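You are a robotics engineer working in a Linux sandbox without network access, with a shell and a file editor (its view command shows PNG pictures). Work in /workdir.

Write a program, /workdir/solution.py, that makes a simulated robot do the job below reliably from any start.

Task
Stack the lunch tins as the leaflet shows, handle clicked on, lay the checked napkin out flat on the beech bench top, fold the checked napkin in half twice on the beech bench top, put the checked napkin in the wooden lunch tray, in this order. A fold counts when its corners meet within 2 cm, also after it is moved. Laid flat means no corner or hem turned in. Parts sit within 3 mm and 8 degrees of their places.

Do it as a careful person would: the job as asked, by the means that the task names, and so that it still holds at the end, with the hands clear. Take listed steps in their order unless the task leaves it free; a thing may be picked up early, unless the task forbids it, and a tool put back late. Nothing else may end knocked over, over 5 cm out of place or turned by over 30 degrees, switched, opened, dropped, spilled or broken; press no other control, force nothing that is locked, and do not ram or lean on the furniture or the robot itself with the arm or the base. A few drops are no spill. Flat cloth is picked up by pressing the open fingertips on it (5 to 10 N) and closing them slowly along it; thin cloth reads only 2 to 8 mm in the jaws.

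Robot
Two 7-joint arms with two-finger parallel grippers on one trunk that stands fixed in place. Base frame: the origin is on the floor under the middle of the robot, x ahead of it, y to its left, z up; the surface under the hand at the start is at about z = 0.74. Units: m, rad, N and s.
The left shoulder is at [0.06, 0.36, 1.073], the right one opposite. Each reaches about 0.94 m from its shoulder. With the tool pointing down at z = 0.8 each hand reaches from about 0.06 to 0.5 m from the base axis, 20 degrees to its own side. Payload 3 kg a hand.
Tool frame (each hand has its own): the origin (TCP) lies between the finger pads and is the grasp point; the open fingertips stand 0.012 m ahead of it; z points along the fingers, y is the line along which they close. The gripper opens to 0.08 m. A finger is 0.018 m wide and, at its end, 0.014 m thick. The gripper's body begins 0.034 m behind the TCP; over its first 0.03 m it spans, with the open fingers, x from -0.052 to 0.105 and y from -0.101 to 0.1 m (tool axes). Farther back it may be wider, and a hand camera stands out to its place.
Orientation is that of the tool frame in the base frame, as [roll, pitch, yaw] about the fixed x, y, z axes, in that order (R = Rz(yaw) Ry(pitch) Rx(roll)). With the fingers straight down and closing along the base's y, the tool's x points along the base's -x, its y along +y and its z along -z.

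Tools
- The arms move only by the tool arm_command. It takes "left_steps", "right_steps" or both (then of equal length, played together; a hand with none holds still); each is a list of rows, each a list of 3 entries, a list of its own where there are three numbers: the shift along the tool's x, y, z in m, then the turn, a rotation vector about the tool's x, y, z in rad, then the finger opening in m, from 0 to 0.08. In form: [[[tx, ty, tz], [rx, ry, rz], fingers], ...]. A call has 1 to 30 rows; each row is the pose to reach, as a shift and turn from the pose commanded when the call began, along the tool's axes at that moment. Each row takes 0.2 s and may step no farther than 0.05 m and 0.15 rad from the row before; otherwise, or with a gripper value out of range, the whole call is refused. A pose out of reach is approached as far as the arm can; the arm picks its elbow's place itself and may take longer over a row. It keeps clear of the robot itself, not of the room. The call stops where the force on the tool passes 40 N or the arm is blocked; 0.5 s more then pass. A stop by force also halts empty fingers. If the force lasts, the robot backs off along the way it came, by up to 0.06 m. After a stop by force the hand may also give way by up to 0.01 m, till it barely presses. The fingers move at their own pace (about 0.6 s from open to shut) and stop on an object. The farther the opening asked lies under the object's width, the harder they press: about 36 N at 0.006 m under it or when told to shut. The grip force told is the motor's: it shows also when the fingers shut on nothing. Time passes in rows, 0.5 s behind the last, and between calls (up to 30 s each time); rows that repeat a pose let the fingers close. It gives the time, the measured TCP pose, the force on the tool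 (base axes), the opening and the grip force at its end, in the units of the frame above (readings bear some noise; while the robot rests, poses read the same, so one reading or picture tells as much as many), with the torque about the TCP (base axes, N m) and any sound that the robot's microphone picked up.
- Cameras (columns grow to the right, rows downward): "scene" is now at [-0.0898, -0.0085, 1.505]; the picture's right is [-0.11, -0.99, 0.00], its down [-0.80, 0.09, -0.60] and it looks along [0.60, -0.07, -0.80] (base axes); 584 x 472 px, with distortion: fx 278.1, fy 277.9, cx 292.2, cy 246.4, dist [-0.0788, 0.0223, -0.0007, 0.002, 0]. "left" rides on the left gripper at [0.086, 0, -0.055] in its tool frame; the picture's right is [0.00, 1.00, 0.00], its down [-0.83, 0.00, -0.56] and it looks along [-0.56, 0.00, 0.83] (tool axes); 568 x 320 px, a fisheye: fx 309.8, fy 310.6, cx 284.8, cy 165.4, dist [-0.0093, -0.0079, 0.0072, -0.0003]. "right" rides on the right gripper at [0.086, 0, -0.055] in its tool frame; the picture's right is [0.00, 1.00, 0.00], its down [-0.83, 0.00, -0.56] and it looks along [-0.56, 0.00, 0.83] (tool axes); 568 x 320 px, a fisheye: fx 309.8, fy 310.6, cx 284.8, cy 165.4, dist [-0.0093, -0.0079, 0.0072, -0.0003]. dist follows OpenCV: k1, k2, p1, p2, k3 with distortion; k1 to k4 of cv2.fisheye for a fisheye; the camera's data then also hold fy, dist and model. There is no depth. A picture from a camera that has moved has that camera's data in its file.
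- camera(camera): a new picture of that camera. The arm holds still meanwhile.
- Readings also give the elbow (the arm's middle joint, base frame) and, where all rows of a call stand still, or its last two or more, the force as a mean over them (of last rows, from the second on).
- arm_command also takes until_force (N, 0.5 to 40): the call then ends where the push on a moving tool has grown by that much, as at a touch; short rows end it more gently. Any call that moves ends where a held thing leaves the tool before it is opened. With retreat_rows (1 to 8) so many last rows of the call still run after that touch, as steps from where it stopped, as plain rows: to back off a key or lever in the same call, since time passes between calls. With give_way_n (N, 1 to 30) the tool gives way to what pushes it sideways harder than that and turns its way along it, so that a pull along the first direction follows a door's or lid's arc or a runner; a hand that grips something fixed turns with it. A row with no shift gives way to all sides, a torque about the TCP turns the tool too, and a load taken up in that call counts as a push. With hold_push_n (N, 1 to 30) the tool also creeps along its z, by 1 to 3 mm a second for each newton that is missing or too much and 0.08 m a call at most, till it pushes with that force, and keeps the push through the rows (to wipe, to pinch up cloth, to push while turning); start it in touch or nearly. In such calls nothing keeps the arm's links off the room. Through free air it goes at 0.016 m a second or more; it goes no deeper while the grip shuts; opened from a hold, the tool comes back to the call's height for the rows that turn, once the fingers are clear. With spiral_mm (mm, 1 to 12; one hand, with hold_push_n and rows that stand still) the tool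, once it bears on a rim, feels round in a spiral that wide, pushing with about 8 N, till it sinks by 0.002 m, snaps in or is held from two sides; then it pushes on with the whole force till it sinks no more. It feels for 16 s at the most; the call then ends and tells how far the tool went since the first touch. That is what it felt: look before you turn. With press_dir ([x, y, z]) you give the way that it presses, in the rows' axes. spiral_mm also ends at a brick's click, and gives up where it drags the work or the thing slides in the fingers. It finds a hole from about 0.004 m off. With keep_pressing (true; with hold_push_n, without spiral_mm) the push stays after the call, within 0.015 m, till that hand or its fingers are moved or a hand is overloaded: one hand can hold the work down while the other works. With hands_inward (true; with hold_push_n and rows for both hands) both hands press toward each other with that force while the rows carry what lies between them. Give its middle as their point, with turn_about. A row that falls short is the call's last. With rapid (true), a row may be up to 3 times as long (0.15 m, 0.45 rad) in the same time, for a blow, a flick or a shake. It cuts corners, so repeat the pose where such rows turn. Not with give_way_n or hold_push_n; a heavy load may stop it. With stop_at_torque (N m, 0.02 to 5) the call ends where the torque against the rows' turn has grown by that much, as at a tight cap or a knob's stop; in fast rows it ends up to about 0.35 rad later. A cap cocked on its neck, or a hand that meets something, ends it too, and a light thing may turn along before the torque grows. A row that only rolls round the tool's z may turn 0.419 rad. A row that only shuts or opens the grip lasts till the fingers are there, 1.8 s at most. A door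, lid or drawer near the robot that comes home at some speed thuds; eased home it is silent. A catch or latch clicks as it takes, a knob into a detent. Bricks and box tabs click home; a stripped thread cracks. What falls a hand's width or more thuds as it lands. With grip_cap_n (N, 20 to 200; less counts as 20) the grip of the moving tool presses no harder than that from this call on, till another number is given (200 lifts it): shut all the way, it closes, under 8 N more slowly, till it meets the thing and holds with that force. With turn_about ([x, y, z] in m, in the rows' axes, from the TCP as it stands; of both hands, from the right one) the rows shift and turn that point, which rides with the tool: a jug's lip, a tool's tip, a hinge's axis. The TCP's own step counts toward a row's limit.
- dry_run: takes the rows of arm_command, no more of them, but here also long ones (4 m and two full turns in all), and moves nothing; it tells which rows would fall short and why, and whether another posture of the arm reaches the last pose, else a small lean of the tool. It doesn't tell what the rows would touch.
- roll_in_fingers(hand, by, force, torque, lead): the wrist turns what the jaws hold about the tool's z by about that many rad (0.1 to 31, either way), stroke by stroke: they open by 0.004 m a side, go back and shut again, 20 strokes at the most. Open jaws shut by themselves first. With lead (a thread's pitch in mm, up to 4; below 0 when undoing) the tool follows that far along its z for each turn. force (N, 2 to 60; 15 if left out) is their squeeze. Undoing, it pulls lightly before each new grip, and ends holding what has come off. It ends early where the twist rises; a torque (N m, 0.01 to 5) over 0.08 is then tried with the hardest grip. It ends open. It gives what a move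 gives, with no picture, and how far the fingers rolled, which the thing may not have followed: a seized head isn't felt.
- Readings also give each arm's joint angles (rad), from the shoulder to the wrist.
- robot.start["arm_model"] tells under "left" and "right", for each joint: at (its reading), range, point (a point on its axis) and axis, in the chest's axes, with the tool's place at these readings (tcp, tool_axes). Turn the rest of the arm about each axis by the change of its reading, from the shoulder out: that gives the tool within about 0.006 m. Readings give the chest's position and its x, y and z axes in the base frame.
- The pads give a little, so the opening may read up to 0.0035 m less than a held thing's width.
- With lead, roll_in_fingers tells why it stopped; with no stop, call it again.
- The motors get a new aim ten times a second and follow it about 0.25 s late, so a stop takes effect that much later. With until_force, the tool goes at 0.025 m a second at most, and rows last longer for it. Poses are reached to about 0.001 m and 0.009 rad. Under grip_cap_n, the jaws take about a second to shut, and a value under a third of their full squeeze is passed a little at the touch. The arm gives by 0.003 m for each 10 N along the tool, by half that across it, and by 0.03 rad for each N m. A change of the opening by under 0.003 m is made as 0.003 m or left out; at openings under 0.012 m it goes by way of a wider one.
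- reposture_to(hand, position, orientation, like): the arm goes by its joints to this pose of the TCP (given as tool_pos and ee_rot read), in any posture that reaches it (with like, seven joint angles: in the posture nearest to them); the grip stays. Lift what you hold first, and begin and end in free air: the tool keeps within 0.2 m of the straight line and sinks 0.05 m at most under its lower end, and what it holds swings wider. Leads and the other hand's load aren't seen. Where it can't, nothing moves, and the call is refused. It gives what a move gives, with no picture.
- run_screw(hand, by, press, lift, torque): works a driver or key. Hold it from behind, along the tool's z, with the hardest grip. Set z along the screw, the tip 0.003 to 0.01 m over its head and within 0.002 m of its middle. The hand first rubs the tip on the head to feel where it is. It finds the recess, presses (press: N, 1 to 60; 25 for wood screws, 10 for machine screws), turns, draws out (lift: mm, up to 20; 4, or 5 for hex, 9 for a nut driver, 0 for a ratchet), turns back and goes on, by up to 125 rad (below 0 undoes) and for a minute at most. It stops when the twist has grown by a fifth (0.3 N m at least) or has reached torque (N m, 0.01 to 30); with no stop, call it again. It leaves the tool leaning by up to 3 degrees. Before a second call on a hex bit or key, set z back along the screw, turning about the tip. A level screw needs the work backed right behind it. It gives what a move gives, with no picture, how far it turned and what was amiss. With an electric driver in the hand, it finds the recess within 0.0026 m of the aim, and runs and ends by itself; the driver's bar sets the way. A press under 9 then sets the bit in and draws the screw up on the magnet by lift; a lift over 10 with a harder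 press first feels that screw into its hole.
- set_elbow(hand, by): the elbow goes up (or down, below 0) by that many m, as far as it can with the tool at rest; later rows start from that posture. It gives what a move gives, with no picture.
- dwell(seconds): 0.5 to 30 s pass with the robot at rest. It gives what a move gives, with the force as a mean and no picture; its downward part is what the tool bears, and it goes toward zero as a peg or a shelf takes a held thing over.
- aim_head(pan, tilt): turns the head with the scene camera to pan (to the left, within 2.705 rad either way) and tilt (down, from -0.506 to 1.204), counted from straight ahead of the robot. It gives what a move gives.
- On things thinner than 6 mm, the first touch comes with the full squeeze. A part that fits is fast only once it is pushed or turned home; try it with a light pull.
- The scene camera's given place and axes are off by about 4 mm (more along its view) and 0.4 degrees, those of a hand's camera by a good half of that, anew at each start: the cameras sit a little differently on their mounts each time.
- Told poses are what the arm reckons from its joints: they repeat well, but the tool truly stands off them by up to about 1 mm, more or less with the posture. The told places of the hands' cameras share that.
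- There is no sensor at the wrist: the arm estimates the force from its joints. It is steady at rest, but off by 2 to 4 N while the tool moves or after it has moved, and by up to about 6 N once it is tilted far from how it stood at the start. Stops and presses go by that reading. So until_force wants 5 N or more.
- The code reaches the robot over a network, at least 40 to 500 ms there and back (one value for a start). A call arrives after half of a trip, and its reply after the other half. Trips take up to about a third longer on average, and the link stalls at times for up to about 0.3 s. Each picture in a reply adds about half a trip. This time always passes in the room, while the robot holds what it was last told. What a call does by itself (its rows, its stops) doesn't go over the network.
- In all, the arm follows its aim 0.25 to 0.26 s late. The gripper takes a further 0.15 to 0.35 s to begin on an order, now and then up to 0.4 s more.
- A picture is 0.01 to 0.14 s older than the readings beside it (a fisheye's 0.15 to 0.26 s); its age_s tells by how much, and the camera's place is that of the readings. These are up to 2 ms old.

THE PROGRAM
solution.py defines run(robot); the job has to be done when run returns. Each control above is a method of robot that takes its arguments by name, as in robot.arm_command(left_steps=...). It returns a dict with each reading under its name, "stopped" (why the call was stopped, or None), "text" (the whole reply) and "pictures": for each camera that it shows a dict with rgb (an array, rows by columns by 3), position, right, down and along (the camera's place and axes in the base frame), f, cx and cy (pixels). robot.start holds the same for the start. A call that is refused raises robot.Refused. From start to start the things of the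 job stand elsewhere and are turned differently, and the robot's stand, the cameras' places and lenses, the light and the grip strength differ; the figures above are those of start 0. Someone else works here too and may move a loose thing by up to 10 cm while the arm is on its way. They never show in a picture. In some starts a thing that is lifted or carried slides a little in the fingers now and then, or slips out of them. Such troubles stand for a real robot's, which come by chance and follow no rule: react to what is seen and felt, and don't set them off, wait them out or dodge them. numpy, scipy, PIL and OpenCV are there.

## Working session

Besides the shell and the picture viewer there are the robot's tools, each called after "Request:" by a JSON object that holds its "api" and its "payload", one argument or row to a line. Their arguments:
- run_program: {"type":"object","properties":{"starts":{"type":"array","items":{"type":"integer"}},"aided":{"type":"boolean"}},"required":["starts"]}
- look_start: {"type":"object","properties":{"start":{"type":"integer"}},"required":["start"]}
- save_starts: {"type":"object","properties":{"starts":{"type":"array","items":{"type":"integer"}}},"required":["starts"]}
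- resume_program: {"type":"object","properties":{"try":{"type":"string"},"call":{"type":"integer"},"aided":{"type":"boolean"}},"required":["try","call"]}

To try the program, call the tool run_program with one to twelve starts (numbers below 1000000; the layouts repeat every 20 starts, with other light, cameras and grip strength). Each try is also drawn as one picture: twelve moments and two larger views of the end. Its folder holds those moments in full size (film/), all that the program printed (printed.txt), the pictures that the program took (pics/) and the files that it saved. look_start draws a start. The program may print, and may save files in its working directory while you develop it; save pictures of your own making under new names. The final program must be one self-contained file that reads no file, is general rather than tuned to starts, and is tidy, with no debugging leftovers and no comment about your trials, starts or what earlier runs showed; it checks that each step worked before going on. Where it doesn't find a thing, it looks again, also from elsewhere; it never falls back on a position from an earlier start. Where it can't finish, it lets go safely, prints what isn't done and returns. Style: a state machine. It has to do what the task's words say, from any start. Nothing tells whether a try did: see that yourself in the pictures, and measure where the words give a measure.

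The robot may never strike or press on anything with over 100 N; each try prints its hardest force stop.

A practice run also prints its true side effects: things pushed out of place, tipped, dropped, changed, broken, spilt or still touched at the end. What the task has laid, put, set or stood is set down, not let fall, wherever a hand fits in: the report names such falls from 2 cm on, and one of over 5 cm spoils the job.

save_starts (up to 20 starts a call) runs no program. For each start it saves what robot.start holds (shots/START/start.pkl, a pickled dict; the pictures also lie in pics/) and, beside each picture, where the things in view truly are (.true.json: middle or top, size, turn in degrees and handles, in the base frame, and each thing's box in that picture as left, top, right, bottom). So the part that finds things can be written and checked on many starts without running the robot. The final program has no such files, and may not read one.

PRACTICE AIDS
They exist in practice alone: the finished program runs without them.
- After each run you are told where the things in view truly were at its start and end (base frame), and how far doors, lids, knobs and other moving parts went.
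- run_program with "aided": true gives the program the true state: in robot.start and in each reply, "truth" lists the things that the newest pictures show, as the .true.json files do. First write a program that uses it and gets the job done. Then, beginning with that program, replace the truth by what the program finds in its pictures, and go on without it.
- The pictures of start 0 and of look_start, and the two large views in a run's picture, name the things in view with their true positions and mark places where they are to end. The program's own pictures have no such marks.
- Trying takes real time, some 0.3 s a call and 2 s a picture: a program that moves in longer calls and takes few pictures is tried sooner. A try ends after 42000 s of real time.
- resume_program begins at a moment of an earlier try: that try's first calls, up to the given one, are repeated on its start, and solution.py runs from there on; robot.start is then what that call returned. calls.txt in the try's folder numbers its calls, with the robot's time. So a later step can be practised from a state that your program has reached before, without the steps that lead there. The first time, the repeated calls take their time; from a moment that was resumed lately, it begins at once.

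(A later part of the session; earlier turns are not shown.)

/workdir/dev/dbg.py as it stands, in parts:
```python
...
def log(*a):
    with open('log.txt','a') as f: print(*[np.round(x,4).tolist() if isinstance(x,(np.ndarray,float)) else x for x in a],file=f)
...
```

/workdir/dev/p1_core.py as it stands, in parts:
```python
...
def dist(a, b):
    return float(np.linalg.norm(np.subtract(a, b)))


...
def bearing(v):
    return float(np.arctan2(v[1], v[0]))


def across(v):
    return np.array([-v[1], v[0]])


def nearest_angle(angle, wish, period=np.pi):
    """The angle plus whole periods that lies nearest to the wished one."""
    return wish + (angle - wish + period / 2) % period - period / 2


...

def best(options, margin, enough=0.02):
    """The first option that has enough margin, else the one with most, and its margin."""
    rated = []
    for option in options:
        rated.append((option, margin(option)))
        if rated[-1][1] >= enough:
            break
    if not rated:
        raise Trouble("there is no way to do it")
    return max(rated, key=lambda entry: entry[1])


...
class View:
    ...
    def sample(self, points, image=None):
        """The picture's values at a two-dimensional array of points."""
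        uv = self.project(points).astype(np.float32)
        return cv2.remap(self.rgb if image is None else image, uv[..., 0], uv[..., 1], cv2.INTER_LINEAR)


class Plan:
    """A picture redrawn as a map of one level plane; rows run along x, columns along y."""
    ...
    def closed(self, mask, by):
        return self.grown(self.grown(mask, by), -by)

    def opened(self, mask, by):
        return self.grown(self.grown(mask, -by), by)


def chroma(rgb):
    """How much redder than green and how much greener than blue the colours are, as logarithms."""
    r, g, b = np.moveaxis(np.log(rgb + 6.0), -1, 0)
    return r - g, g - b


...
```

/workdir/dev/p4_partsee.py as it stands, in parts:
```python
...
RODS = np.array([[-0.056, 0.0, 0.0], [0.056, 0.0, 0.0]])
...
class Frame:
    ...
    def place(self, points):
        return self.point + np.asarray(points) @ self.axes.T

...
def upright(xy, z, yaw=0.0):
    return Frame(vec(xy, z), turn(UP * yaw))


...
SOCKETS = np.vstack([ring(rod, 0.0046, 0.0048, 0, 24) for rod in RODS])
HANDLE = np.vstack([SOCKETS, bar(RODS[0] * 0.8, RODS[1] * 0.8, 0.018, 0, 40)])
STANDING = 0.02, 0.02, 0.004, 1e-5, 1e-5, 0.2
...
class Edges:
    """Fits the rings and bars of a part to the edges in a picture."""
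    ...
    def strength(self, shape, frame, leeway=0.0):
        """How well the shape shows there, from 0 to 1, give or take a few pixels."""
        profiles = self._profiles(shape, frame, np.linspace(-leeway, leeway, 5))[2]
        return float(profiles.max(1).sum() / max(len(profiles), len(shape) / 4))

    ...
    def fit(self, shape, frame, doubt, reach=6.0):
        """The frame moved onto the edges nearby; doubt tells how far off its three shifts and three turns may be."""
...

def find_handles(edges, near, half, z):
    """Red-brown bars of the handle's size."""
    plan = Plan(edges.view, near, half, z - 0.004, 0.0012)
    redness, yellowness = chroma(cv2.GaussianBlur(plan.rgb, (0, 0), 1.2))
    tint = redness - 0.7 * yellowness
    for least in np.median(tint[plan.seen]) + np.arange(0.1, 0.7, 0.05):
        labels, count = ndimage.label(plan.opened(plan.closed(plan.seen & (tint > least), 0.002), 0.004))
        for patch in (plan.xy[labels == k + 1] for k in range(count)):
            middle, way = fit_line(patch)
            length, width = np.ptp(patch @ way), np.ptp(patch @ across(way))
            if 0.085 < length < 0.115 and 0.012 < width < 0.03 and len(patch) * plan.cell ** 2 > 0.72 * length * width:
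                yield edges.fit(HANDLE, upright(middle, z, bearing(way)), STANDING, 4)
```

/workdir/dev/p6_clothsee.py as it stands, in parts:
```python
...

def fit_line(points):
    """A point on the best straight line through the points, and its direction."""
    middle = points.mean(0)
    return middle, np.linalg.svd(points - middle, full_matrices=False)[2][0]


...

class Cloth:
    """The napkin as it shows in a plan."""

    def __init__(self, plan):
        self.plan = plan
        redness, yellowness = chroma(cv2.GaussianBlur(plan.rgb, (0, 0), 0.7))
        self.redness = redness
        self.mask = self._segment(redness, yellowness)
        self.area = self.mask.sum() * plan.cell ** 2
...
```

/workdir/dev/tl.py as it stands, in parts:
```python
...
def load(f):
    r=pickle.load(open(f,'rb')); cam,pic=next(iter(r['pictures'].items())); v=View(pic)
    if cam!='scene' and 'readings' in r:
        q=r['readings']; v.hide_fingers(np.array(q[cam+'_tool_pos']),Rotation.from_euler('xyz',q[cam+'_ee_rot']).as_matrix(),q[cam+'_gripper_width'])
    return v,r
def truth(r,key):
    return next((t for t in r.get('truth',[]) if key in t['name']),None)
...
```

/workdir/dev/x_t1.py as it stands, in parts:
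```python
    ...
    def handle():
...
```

View /workdir/dev/a.png

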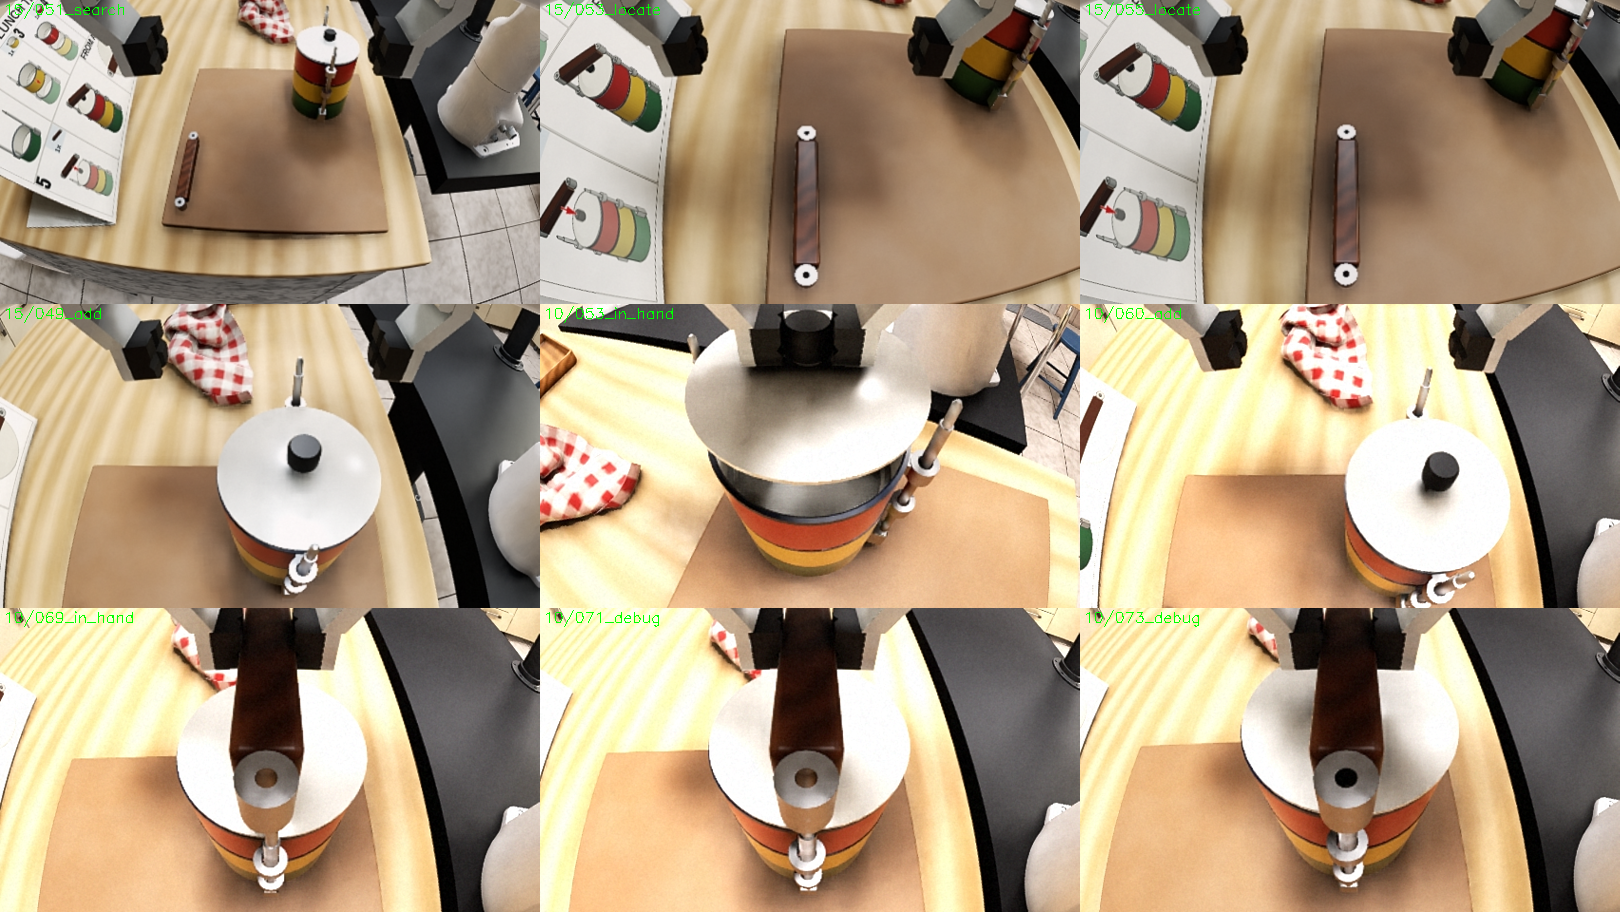

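```bash
cd /workdir/dev; python3 - <<'E'
s=open('p4_partsee.py').read()
a=s.index('def find_handles')
s=s[:a]+'''def find_handles(edges, near, half, z):
    """Dark red-brown bars of the handle's size."""
    plan = Plan(edges.view, near, half, z - 0.004, 0.0012)
    rgb = cv2.GaussianBlur(plan.rgb, (0, 0), 1.2)
    redness, yellowness = chroma(rgb)
    score = redness - 0.7 * yellowness + cv2.morphologyEx(np.log(rgb[..., 1] + 20), cv2.MORPH_BLACKHAT, np.ones((35, 35)))
    for least in np.median(score[plan.seen]) + np.arange(1.3, 0.15, -0.08):
        labels, count = ndimage.label(plan.opened(plan.closed(plan.seen & (score > least), 0.002), 0.004))
        for patch in (plan.xy[labels == k + 1] for k in range(count)):
            middle, way = fit_line(patch)
            length, width = np.ptp(patch @ way), np.ptp(patch @ across(way))
            if 0.088 < length < 0.11 and 0.013 < width < 0.03 and len(patch) * plan.cell ** 2 > 0.72 * length * width:
                yield edges.fit(HANDLE, upright(middle, z, bearing(way)), STANDING, 5)


def shows_holes(view, handle):
    """Whether the handle lies with its sockets upward."""
    rings = handle.place(SOCKETS[:, :3]).reshape(2, -1, 3)
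    holes = rings + 0.85 * (handle.place(RODS)[:, None] - rings)
    ring_light, hole_light = (view.sample(points)[..., 2] + 20.0 for points in (rings, holes))
    print(np.round(np.percentile(ring_light, 20, axis=1) / hole_light.mean(1),2),end='')
    return (np.percentile(ring_light, 20, axis=1) / hole_light.mean(1)).max() > 1.3
'''
open('p4_partsee.py','w').write(s)
s=open('p6_clothsee.py').read()
a=s.index('def fit_line'); b=s.index('class Cloth')
fl=s[a:b]; open('p6_clothsee.py','w').write(s[:a]+s[b:])
s=open('p1_core.py').read()
s=s.replace('def best(options',fl+'def best(options'); open('p1_core.py','w').write(s)
E
cat > t_handle.py <<'E'
from tl import *
fs=sorted(glob.glob('../runs/008_start*/014_parts.pkl')+glob.glob('../runs/005_start*/v[456]handle.pkl')+glob.glob('../runs/025_start*/0[456]?_locate.pkl')+glob.glob('../runs/025_start*/0[56]?_search.pkl'))
for f in fs:
    v,r=load(f); E=Edges(v); t=truth(r,'handle')
    if not t or dist(v.place[:2],t['centre'][:2])>0.25: continue
    fr=next((g for g in find_handles(E,t['centre'][:2],0.1,0.768)),None)
    print(f[8:-4].replace('_start','/')[:16],end=' ')
    if fr: print(shows_holes(v,fr),'%dmm %d° z%d s%.2f'%(dist(t['centre'][:2],fr.point[:2])*1000,np.degrees(nearest_angle(fr.yaw-np.radians(t['yaw']),0)),fr.point[2]*1000,E.strength(HANDLE,fr)),t['tilt'] or '')
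    else: print('NONE')
E
python3 t_handle.py
```

```text
005/17/v4handle [8.38 0.72]True 3mm 0° z763 s0.61 10
005/17/v5handle [7.64 0.91]True 5mm 0° z765 s0.46 10
005/17/v6handle [7.   8.67]True 2mm 0° z755 s0.57 10
005/4/v4handle [0.35 1.14]False 5mm 0° z764 s0.50 90
005/4/v5handle [0.5  1.01]False 9mm 0° z763 s0.46 90
005/4/v6handle [1.11 1.08]False 7mm 0° z764 s0.43 90
008/1/014_parts NONE
008/10/014_parts [5.93 5.17]True 1mm 0° z766 s0.75 
008/11/014_parts NONE
008/12/014_parts NONE
008/16/014_parts NONE
008/17/014_parts [6.87 5.25]True 3mm 0° z757 s0.71 10
008/2/014_parts [5.46 3.71]True 2mm 0° z769 s0.72 
008/4/014_parts [0.37 0.57]False 4mm 0° z761 s0.48 90
008/6/014_parts NONE
008/9/014_parts NONE
025/1/051_search [1.73 2.15]True 3mm 0° z769 s0.66 
025/1/053_locate NONE
025/10/046_locat NONE
025/10/048_locat NONE
025/10/062_searc [1.34 2.56]True 1mm 0° z767 s0.66 
025/10/064_locat NONE
025/15/051_searc [1.86 2.88]True 1mm 0° z764 s0.71 
025/15/053_locat NONE
025/15/055_locat NONE
025/15/057_searc [1.77 2.71]True 0mm 0° z763 s0.71 
025/15/059_locat NONE
025/9/051_search NONE
025/9/053_locate NONE
numpy/_core/fromnumeric.py:3860: RuntimeWarning: Mean of empty slice.
  return _methods._mean(a, axis=axis, dtype=dtype,
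numpy/_core/_methods.py:144: RuntimeWarning: invalid value encountered in divide
  ret = ret.dtype.type(ret / rcount)
```

```bash
cd /workdir && wc -l dev/p[0-9]*.py dev/x_nap.py dev/x_t2.py dev/dbg.py && cat dev/p1_core.py
```

```text
  249 dev/p1_core.py
   95 dev/p2_arms.py
  114 dev/p3_room.py
  184 dev/p4_partsee.py
  201 dev/p5_tins.py
  159 dev/p6_clothsee.py
  438 dev/p7_napkin.py
   66 dev/x_nap.py
   20 dev/x_t2.py
   31 dev/dbg.py
 1557 total
"""Stack the lunch tins, then flatten the napkin, fold it twice and put it in the tray."""
from dataclasses import dataclass, replace
from itertools import combinations, product

import cv2
import numpy as np
from scipy import ndimage, optimize
from scipy.spatial.transform import Rotation

HANDS = ("left", "right")
SIDE = {"left": 1.0, "right": -1.0}
SHOULDER = {hand: np.array([0.06, 0.36 * SIDE[hand], 1.073]) for hand in HANDS}
BENCH_Z = 0.74
FINGERTIP = 0.0125
OPEN = 0.08
CAMERA_AT = np.array([0.086, 0.0, -0.055])
CAMERA_ALONG = np.array([-0.56, 0.0, 0.83]) / np.hypot(0.56, 0.83)
UP = np.array([0.0, 0.0, 1.0])


class Trouble(Exception):
    """A step did not work."""


# ---------------------------------------------------------------- geometry

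def vec(*parts):
    return np.hstack(parts).astype(float)


def unit(v):
    return np.asarray(v, float) / (np.linalg.norm(v) + 1e-12)


def dist(a, b):
    return float(np.linalg.norm(np.subtract(a, b)))


def heading(angle):
    return np.array([np.cos(angle), np.sin(angle)])


def bearing(v):
    return float(np.arctan2(v[1], v[0]))


def across(v):
    return np.array([-v[1], v[0]])


def nearest_angle(angle, wish, period=np.pi):
    """The angle plus whole periods that lies nearest to the wished one."""
    return wish + (angle - wish + period / 2) % period - period / 2


def turn(rotvec):
    return cv2.Rodrigues(np.asarray(rotvec, float))[0]


def fit_line(points):
    """A point on the best straight line through the points, and its direction."""
    middle = points.mean(0)
    return middle, np.linalg.svd(points - middle, full_matrices=False)[2][0]


def crossing(first, second):
    normals = np.array([across(first[1]), across(second[1])])
    return np.linalg.lstsq(normals, [normals[0] @ first[0], normals[1] @ second[0]], rcond=None)[0]


def best(options, margin, enough=0.02):
    """The first option that has enough margin, else the one with most, and its margin."""
    rated = []
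    for option in options:
        rated.append((option, margin(option)))
        if rated[-1][1] >= enough:
            break
    if not rated:
        raise Trouble("there is no way to do it")
    return max(rated, key=lambda entry: entry[1])


@dataclass(frozen=True)
class Pose:
    """A tool pose: fingers down with the camera facing yaw, then leaned by a level rotation vector."""
    point: np.ndarray
    yaw: float
    opening: float = OPEN
    lean: tuple = (0.0, 0.0)

    @property
    def axes(self):
        return turn(vec(self.lean, 0)) @ turn(UP * self.yaw) @ np.diag([-1.0, 1.0, -1.0])

    @property
    def flange(self):
        return self.point - 0.21 * self.axes[:, 2]

    def but(self, **changes):
        return replace(self, **changes)

    def shifted(self, x=0.0, y=0.0, z=0.0):
        return self.but(point=self.point + (x, y, z))

    def at_height(self, z):
        return self.but(point=vec(self.point[:2], z))

    def pitched(self, angle):
        """Leaned about the line of the jaws; above 0 the fingertips swing the way the camera faces."""
        return self.but(lean=self.lean - angle * across(heading(self.yaw)))

    def toward(self, goal, share):
        return Pose(self.point + (goal.point - self.point) * share, self.yaw + (goal.yaw - self.yaw) * share,
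                    goal.opening, self.lean + np.subtract(goal.lean, self.lean) * share)

    def reach(self, hand):
        """How far the arm, with its elbow up, stays from being too folded or too stretched."""
        fingers, flange = self.axes[:, 2], self.flange - SHOULDER[hand]
        along = flange @ fingers
        span = np.hypot(along, np.linalg.norm(flange - along * fingers) - 0.088)
        return min(span - 0.275, 0.71 - span)

    def within_reach(self, hand, most=0.7):
        """Leaned toward or away from the shoulder no more than the arm needs."""
        hinge = across(unit((self.point - SHOULDER[hand])[:2]))
        angles = sorted(np.arange(-most, most + 0.01, 0.05), key=abs)
        leaned = (self.but(lean=self.lean + hinge * angle) for angle in [0.0] + angles)
        return best(leaned, lambda pose: pose.reach(hand), 0.01)[0]


def pair(middle, angle, span, z, opening=0.0, pitch=0.0, twist=0.0):
    """Poses of both hands on a line that runs from right to left at an angle, cameras outward; twist turns the right."""
    left, right = (Pose(vec(middle + SIDE[hand] * heading(angle) * span / 2, z), angle - np.pi * (hand == "left"),
                        opening).pitched(pitch) for hand in HANDS)
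    return {"left": left, "right": right.but(yaw=angle + twist)}


def arm_gap(poses):
    """How far, seen from above, each wrist stays from the other forearm."""
    gaps = []
    for hand, other in (HANDS, HANDS[::-1]):
        arm, wrist = ((poses[h].flange - SHOULDER[other])[:2] for h in (other, hand))
        gaps.append(dist(wrist, unit(arm) * np.clip(wrist @ unit(arm), 0, np.linalg.norm(arm) - 0.088)))
    return min(gaps) - 0.165


def viewpoint(target, distance, yaw, slant=0.0, opening=OPEN):
    """The pose from which the hand's camera looks at a point, slanted forward from straight down."""
    pose = Pose(np.zeros(3), yaw, opening).pitched(slant - np.arctan2(-CAMERA_ALONG[0], CAMERA_ALONG[2]))
    return pose.but(point=target - pose.axes @ (CAMERA_AT + CAMERA_ALONG * distance))


def easy_yaw(hand, yaw):
    """Of two opposite ways to hold the hand, the one that suits its wrist."""
    return nearest_angle(yaw, -SIDE[hand] * 0.8)


# ---------------------------------------------------------------- pictures

class View:
    """One picture with its camera model."""

    def __init__(self, picture):
        self.rgb = np.asarray(picture["rgb"])
        self.place = np.array(picture["position"], float)
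        u, _, vt = np.linalg.svd(np.array([picture[k] for k in ("right", "down", "along")], float))
        self.axes = u @ vt
        self.focal = np.array([picture["f"], picture.get("fy", picture["f"])])
        self.centre = np.array([picture["cx"], picture["cy"]])
        self.lens = np.array(picture["dist"], float)
        self.fisheye = picture["model"] == "fisheye"
        self.clear = np.ones(self.rgb.shape[:2], np.float32)

    def hide(self, points):
        """Leave out the part of the picture that a solid with these outer points covers."""
        cv2.fillConvexPoly(self.clear, cv2.convexHull(np.int32(self.project(points))), 0)

    def hide_fingers(self, point, axes, opening):
        for side in (-1, 1):
            outline = [[x, side * (opening / 2 + y), z] for x in (-0.013, 0.013)
                       for y, z in ((-0.002, 0.014), (0.017, 0.014), (0.05, -0.03), (0.0, -0.03))]
            self.hide(point + np.array(outline) @ axes.T)

    def project(self, points):
        """Pixels of points in the base frame."""
        q = (np.asarray(points, float) - self.place) @ self.axes.T
        k = self.lens
        if self.fisheye:
            r = np.hypot(q[..., 0], q[..., 1]) + 1e-12
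            t = np.arctan2(r, q[..., 2])
            xy = q[..., :2] * (t * np.polyval([*k[::-1], 1], t * t) / r)[..., None]
        else:
            x, y = np.moveaxis(np.clip(q[..., :2] / np.maximum(q[..., 2:], 1e-3), -2, 2), -1, 0)
            r2 = x * x + y * y
            g = np.polyval([k[4], k[1], k[0], 1], r2)
            xy = np.stack([x * g + 2 * k[2] * x * y + k[3] * (r2 + 2 * x * x),
                           y * g + k[2] * (r2 + 2 * y * y) + 2 * k[3] * x * y], -1)
        return xy * self.focal + self.centre

    def sample(self, points, image=None):
        """The picture's values at a two-dimensional array of points."""
        uv = self.project(points).astype(np.float32)
        return cv2.remap(self.rgb if image is None else image, uv[..., 0], uv[..., 1], cv2.INTER_LINEAR)


class Plan:
    """A picture redrawn as a map of one level plane; rows run along x, columns along y."""

    def __init__(self, view, middle, half, z, cell):
        steps = np.arange(-round(half / cell), round(half / cell) + 1) * cell
        self.origin, self.cell, self.z = np.asarray(middle[:2]) + steps[0], cell, z
        self.xy = np.stack(np.meshgrid(middle[0] + steps, middle[1] + steps, indexing="ij"), -1)
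        points = np.dstack([self.xy, np.full(self.xy.shape[:2], z)])
        self.rgb = view.sample(points).astype(np.float32)
        self.seen = view.sample(points, view.clear) > 0.99

    def place(self, index):
        return self.origin + np.asarray(index, float) * self.cell

    def at(self, image, xy):
        """Values of a map-sized image at places."""
        index = np.moveaxis((np.asarray(xy) - self.origin) / self.cell, -1, 0)
        return ndimage.map_coordinates(image.astype(np.float32), index, order=1)

    def grown(self, mask, by):
        """The mask grown by a distance, or shrunk where that is below 0."""
        if by < 0:
            return ~self.grown(~mask, -by)
        return cv2.distanceTransform((~mask).astype(np.uint8), cv2.DIST_L2, 5) * self.cell <= by

    def closed(self, mask, by):
        return self.grown(self.grown(mask, by), -by)

    def opened(self, mask, by):
        return self.grown(self.grown(mask, -by), by)


def chroma(rgb):
    """How much redder than green and how much greener than blue the colours are, as logarithms."""
    r, g, b = np.moveaxis(np.log(rgb + 6.0), -1, 0)
    return r - g, g - b


def largest_patch(mask, weight=None):
    labels, count = ndimage.label(mask)
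    if not count:
        return mask
    sizes = ndimage.sum(mask if weight is None else weight, labels, range(1, count + 1))
    return labels == 1 + int(np.argmax(sizes))
```

```bash
cd /workdir && cat dev/p2_arms.py dev/p3_room.py
```

```text
# ---------------------------------------------------------------- the arms

class Arms:
    """Moves the hands through poses and keeps track of what they were last told."""

    def __init__(self, robot):
        self.robot = robot
        self.reading = robot.start
        self.pose = {h: Pose(np.zeros(3), -SIDE[h] * 1.2, min(max(self.width(h), 0.0), OPEN)) for h in HANDS}
        self.pose = {h: self.measured(h) for h in HANDS}

    def width(self, hand):
        return self.reading[hand + "_gripper_width"]

    def force(self, hand):
        return np.array(self.reading[hand + "_wrist_force"])

    def measured(self, hand):
        axes = Rotation.from_euler("xyz", self.reading[hand + "_ee_rot"]).as_matrix()
        lean = unit(np.cross(-UP, axes[:, 2])) * np.arccos(np.clip(-axes[2, 2], -1, 1))
        yaw = nearest_angle(bearing(-(turn(-lean) @ axes)[:, 0]), self.pose[hand].yaw, 2 * np.pi)
        return Pose(np.array(self.reading[hand + "_tool_pos"], float), yaw, self.pose[hand].opening, lean[:2])

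    def play(self, rows, **options):
        """Send poses of 0.2 s each; returns why the robot stopped early, or None."""
        for first in range(0, len(next(iter(rows.values()))), 30):
            steps = {}
            for hand, poses in rows.items():
                origin, back = self.pose[hand].point, self.pose[hand].axes.T
                steps[hand + "_steps"] = [
                    [(back @ (p.point - origin)).tolist(), Rotation.from_matrix(back @ p.axes).as_rotvec().tolist(),
                     float(p.opening)] for p in poses[first:first + 30]]
            self.reading = self.robot.arm_command(**steps, **options)
            stopped = self.reading["stopped"]
            for hand, poses in rows.items():
                self.pose[hand] = poses[first:first + 30][-1]
                if stopped or "hold_push_n" in options or "give_way_n" in options:
                    self.pose[hand] = self.measured(hand)
            if stopped:
                return stopped
        return None

    def rows(self, routes, speed):
        """Cut routes with equal numbers of waypoints into rows that the hands play together."""
        rows = {hand: [] for hand in routes}
        last = {hand: self.pose[hand] for hand in routes}
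        for goals in zip(*routes.values()):
            goals = dict(zip(routes, goals))
            need = max(max(dist(last[h].point, g.point) / (0.2 * speed),
                           (abs(g.yaw - last[h].yaw) + dist(g.lean, last[h].lean)) / 0.14) for h, g in goals.items())
            count = max(int(np.ceil(need - 1e-6)), 1)
            for hand, goal in goals.items():
                rows[hand] += [last[hand].toward(goal, (k + 1) / count) for k in range(count)]
            last = goals
        return rows

    def follow(self, routes, speed=0.24, ease=0, leeway=0.02, **options):
        """Move hands along waypoints, the last stretch in at least ease rows; any stop on the way is trouble."""
        routes = {hand: list(route) for hand, route in routes.items()}
        for hand, route in routes.items():
            before = ([self.pose[hand]] + route)[-2]
            route[-1:-1] = [before.toward(route[-1], k / ease) for k in range(1, ease)]
        stopped = self.play(self.rows(routes, speed), **options)
        if stopped:
            raise Trouble(stopped)
        for hand in routes:
            short = dist(self.measured(hand).point, self.pose[hand].point)
            if short > 0.02:
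                self.pose[hand] = self.measured(hand)
            if short > leeway:
                raise Trouble(f"the {hand} hand fell short")

    def go(self, hand, *route, **options):
        self.follow({hand: route}, **options)

    def look(self, camera):
        view = View(self.robot.camera(camera=camera)["pictures"][camera])
        if camera in HANDS:
            pose = self.measured(camera)
            view.hide_fingers(pose.point, pose.axes, self.width(camera))
        return view

    def travel(self, goals, room, **options):
        """Up, across and down to poses, high enough to pass over whatever stands in the way."""
        for height in (0.85, 0.98, 1.1):
            routes = {}
            for hand, goal in goals.items():
                ends = self.pose[hand], goal
                routes[hand] = [p.at_height(max(p.point[2], height)).within_reach(hand) for p in ends] + [goal]
            if all(room.clearance(a.toward(b, share)) > 0.025
                   for a, b, _ in routes.values() for share in np.linspace(0.1, 0.9, 9)):
                break
        self.follow(routes, **options)


# ---------------------------------------------------------------- the room

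TRAY_HALF = 0.125
TRAY_FLOOR = 0.745
BOARD_HALF = 0.16
BOARD_Z = 0.752
HAND_BALLS = np.array([[0, y, -0.069, 0.035] for y in (-0.07, -0.035, 0, 0.035, 0.07)] + [
    [0, 0, -0.005, 0.02], [0, 0.03, -0.02, 0.015], [0, -0.03, -0.02, 0.015], [-0.033, 0, -0.056, 0.022],
    [0.05, 0, -0.065, 0.025], [0.086, 0, -0.06, 0.026], [0, 0, -0.16, 0.06]])


@dataclass(frozen=True)
class Square:
    centre: np.ndarray
    yaw: float
    half: float

    def gap(self, points):
        """Distances of points from the square, below 0 inside it."""
        way = heading(self.yaw)
        beyond = np.abs((points - self.centre) @ np.array([way, across(way)]).T) - self.half
        return np.linalg.norm(np.maximum(beyond, 0), axis=-1) + np.minimum(beyond.max(-1), 0)

    def rim(self):
        return rectangle(self.centre, self.yaw, 2 * self.half, 2 * self.half)


def rectangle(centre, angle, length, width):
    """Points along the sides of a rectangle whose length lies at an angle."""
    a, b = heading(angle) * length / 2, across(heading(angle)) * width / 2
    corners = centre + np.array([a + b, a - b, -a - b, b - a, a + b])
    return np.vstack([np.linspace(p, q, 6, endpoint=False) for p, q in zip(corners, corners[1:])])


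@dataclass
class Room:
    """The bench's near and right edges and what stands on it; posts are rows of x, y, radius and top."""
    near: float
    right: float
    board: Square
    tray: Square
    posts: np.ndarray

    def floor_gap(self, points, tray=True):
        """The least distance of points on the bench from its edges and from the things on it."""
        gaps = [points[:, 0] - self.near, points[:, 1] - self.right, self.board.gap(points),
                np.linalg.norm(points[:, None] - self.posts[:, :2], axis=-1) - self.posts[:, 2]]
        return min(gap.min() for gap in gaps + [self.tray.gap(points)] * tray)

    def level(self, xy):
        """The height of the surface at a place."""
        return BOARD_Z if self.board.gap(xy) < 0.03 else TRAY_FLOOR if self.tray.gap(xy) < 0 else BENCH_Z

    def clearance(self, pose):
        """How far a hand stays from the things that stand up from the bench."""
        balls = pose.point + HAND_BALLS[:, :3] @ pose.axes.T
        beside = np.linalg.norm(balls[:, None, :2] - self.posts[:, :2], axis=-1) - self.posts[:, 2]
        return (np.maximum(beside, balls[:, 2:] - self.posts[:, 3]) - HAND_BALLS[:, 3:]).min(initial=1)

    def ease(self, poses):
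        """The least margin that hands have to the limits of their arms and wrists, to things and to each other."""
        margins = [arm_gap(poses)] if len(poses) == 2 else []
        for hand, pose in poses.items():
            twist = SIDE[hand] * (pose.yaw - bearing(pose.point - SHOULDER[hand]))
            margins += [pose.reach(hand), 0.1 * min(1.9 - twist, twist + 3.45), self.clearance(pose)]
        return min(margins)


def find_square(plan, redness, half):
    """The square of that size which is redder along the inside of its sides than outside them, or None."""
    steps = np.arange(-round(1.5 * half / plan.cell), round(1.5 * half / plan.cell) + 1) * plan.cell
    grid = np.stack(np.meshgrid(steps, steps, indexing="ij"), -1)
    found = []
    for yaw in np.radians(np.arange(-45, 45, 2.5)):
        score = 0
        for way in (heading(yaw + k * np.pi / 2) for k in range(4)):
            inside = (half - grid @ way) / 0.01
            kernel = inside * np.exp(-inside ** 2) * (abs(grid @ across(way)) < half - 0.01)
            score += np.clip(cv2.filter2D(np.float32(redness), -1, 2 * kernel / abs(kernel).sum()), -0.15, 0.15) / 4
        found.append((score.max(), Square(plan.xy.reshape(-1, 2)[score.argmax()], yaw, half)))
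    score, square = max(found, key=lambda entry: entry[0])
    return square if score > 0.045 else None


def find_room(view):
    """The room as the head's camera shows it, or None."""
    plan = Plan(view, (0.62, -0.08), 0.78, BENCH_Z + 0.008, 0.004)
    x, y = np.moveaxis(plan.xy, -1, 0)
    redness, yellowness = chroma(cv2.GaussianBlur(plan.rgb, (0, 0), 0.8))
    middle = plan.seen & (np.hypot(x - 0.7, y + 0.15) < 0.25)
    red, yellow = np.median(redness[middle]), np.median(yellowness[middle])
    wood = plan.seen & (yellowness > 0.62 * yellow) & (redness > 0.4 * red)
    patch = largest_patch(plan.opened(wood, 0.012), middle)
    near = np.median(np.where(patch, x, np.inf).min(0)[patch.any(0)]) + 0.016
    right = np.median(np.where(patch, y, np.inf).min(1)[patch.any(1)][:150])
    shade = np.where(wood | (redness > red), np.clip(redness - red, -0.1, 0.25), 0)
    tray = find_square(plan, shade, TRAY_HALF)
    board = tray and find_square(plan, shade * (tray.gap(plan.xy) > 0.04), BOARD_HALF)
    if not board:
        return None
    others = plan.seen & ~wood & (x > near + 0.02) & (x < near + 0.7) & (y > right + 0.02) & (y < right + 1.19)
    others = plan.opened(others & (board.gap(plan.xy) > 0.03) & (tray.gap(plan.xy) > 0.02), 0.008)
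    labels, count = ndimage.label(plan.closed(others, 0.02))
    posts = [np.zeros((0, 4))]
    for thing in (labels == k + 1 for k in range(count)):
        napkin_or_arm = redness[thing].mean() > red or x[thing].min() < near + 0.04
        if not napkin_or_arm:
            depth = np.cumsum(thing, 0) * plan.cell
            height = np.minimum(0.02 + 1.4 * depth, 0.27 if thing.sum() * plan.cell ** 2 > 0.03 else 0.035)
            cells = np.dstack([x, y, np.full(x.shape, 0.018), BENCH_Z + height])
            posts.append(cells[::6, ::6][(thing & (depth < 0.2))[::6, ::6]])
    return Room(near, right, board, tray, np.vstack(posts))
```

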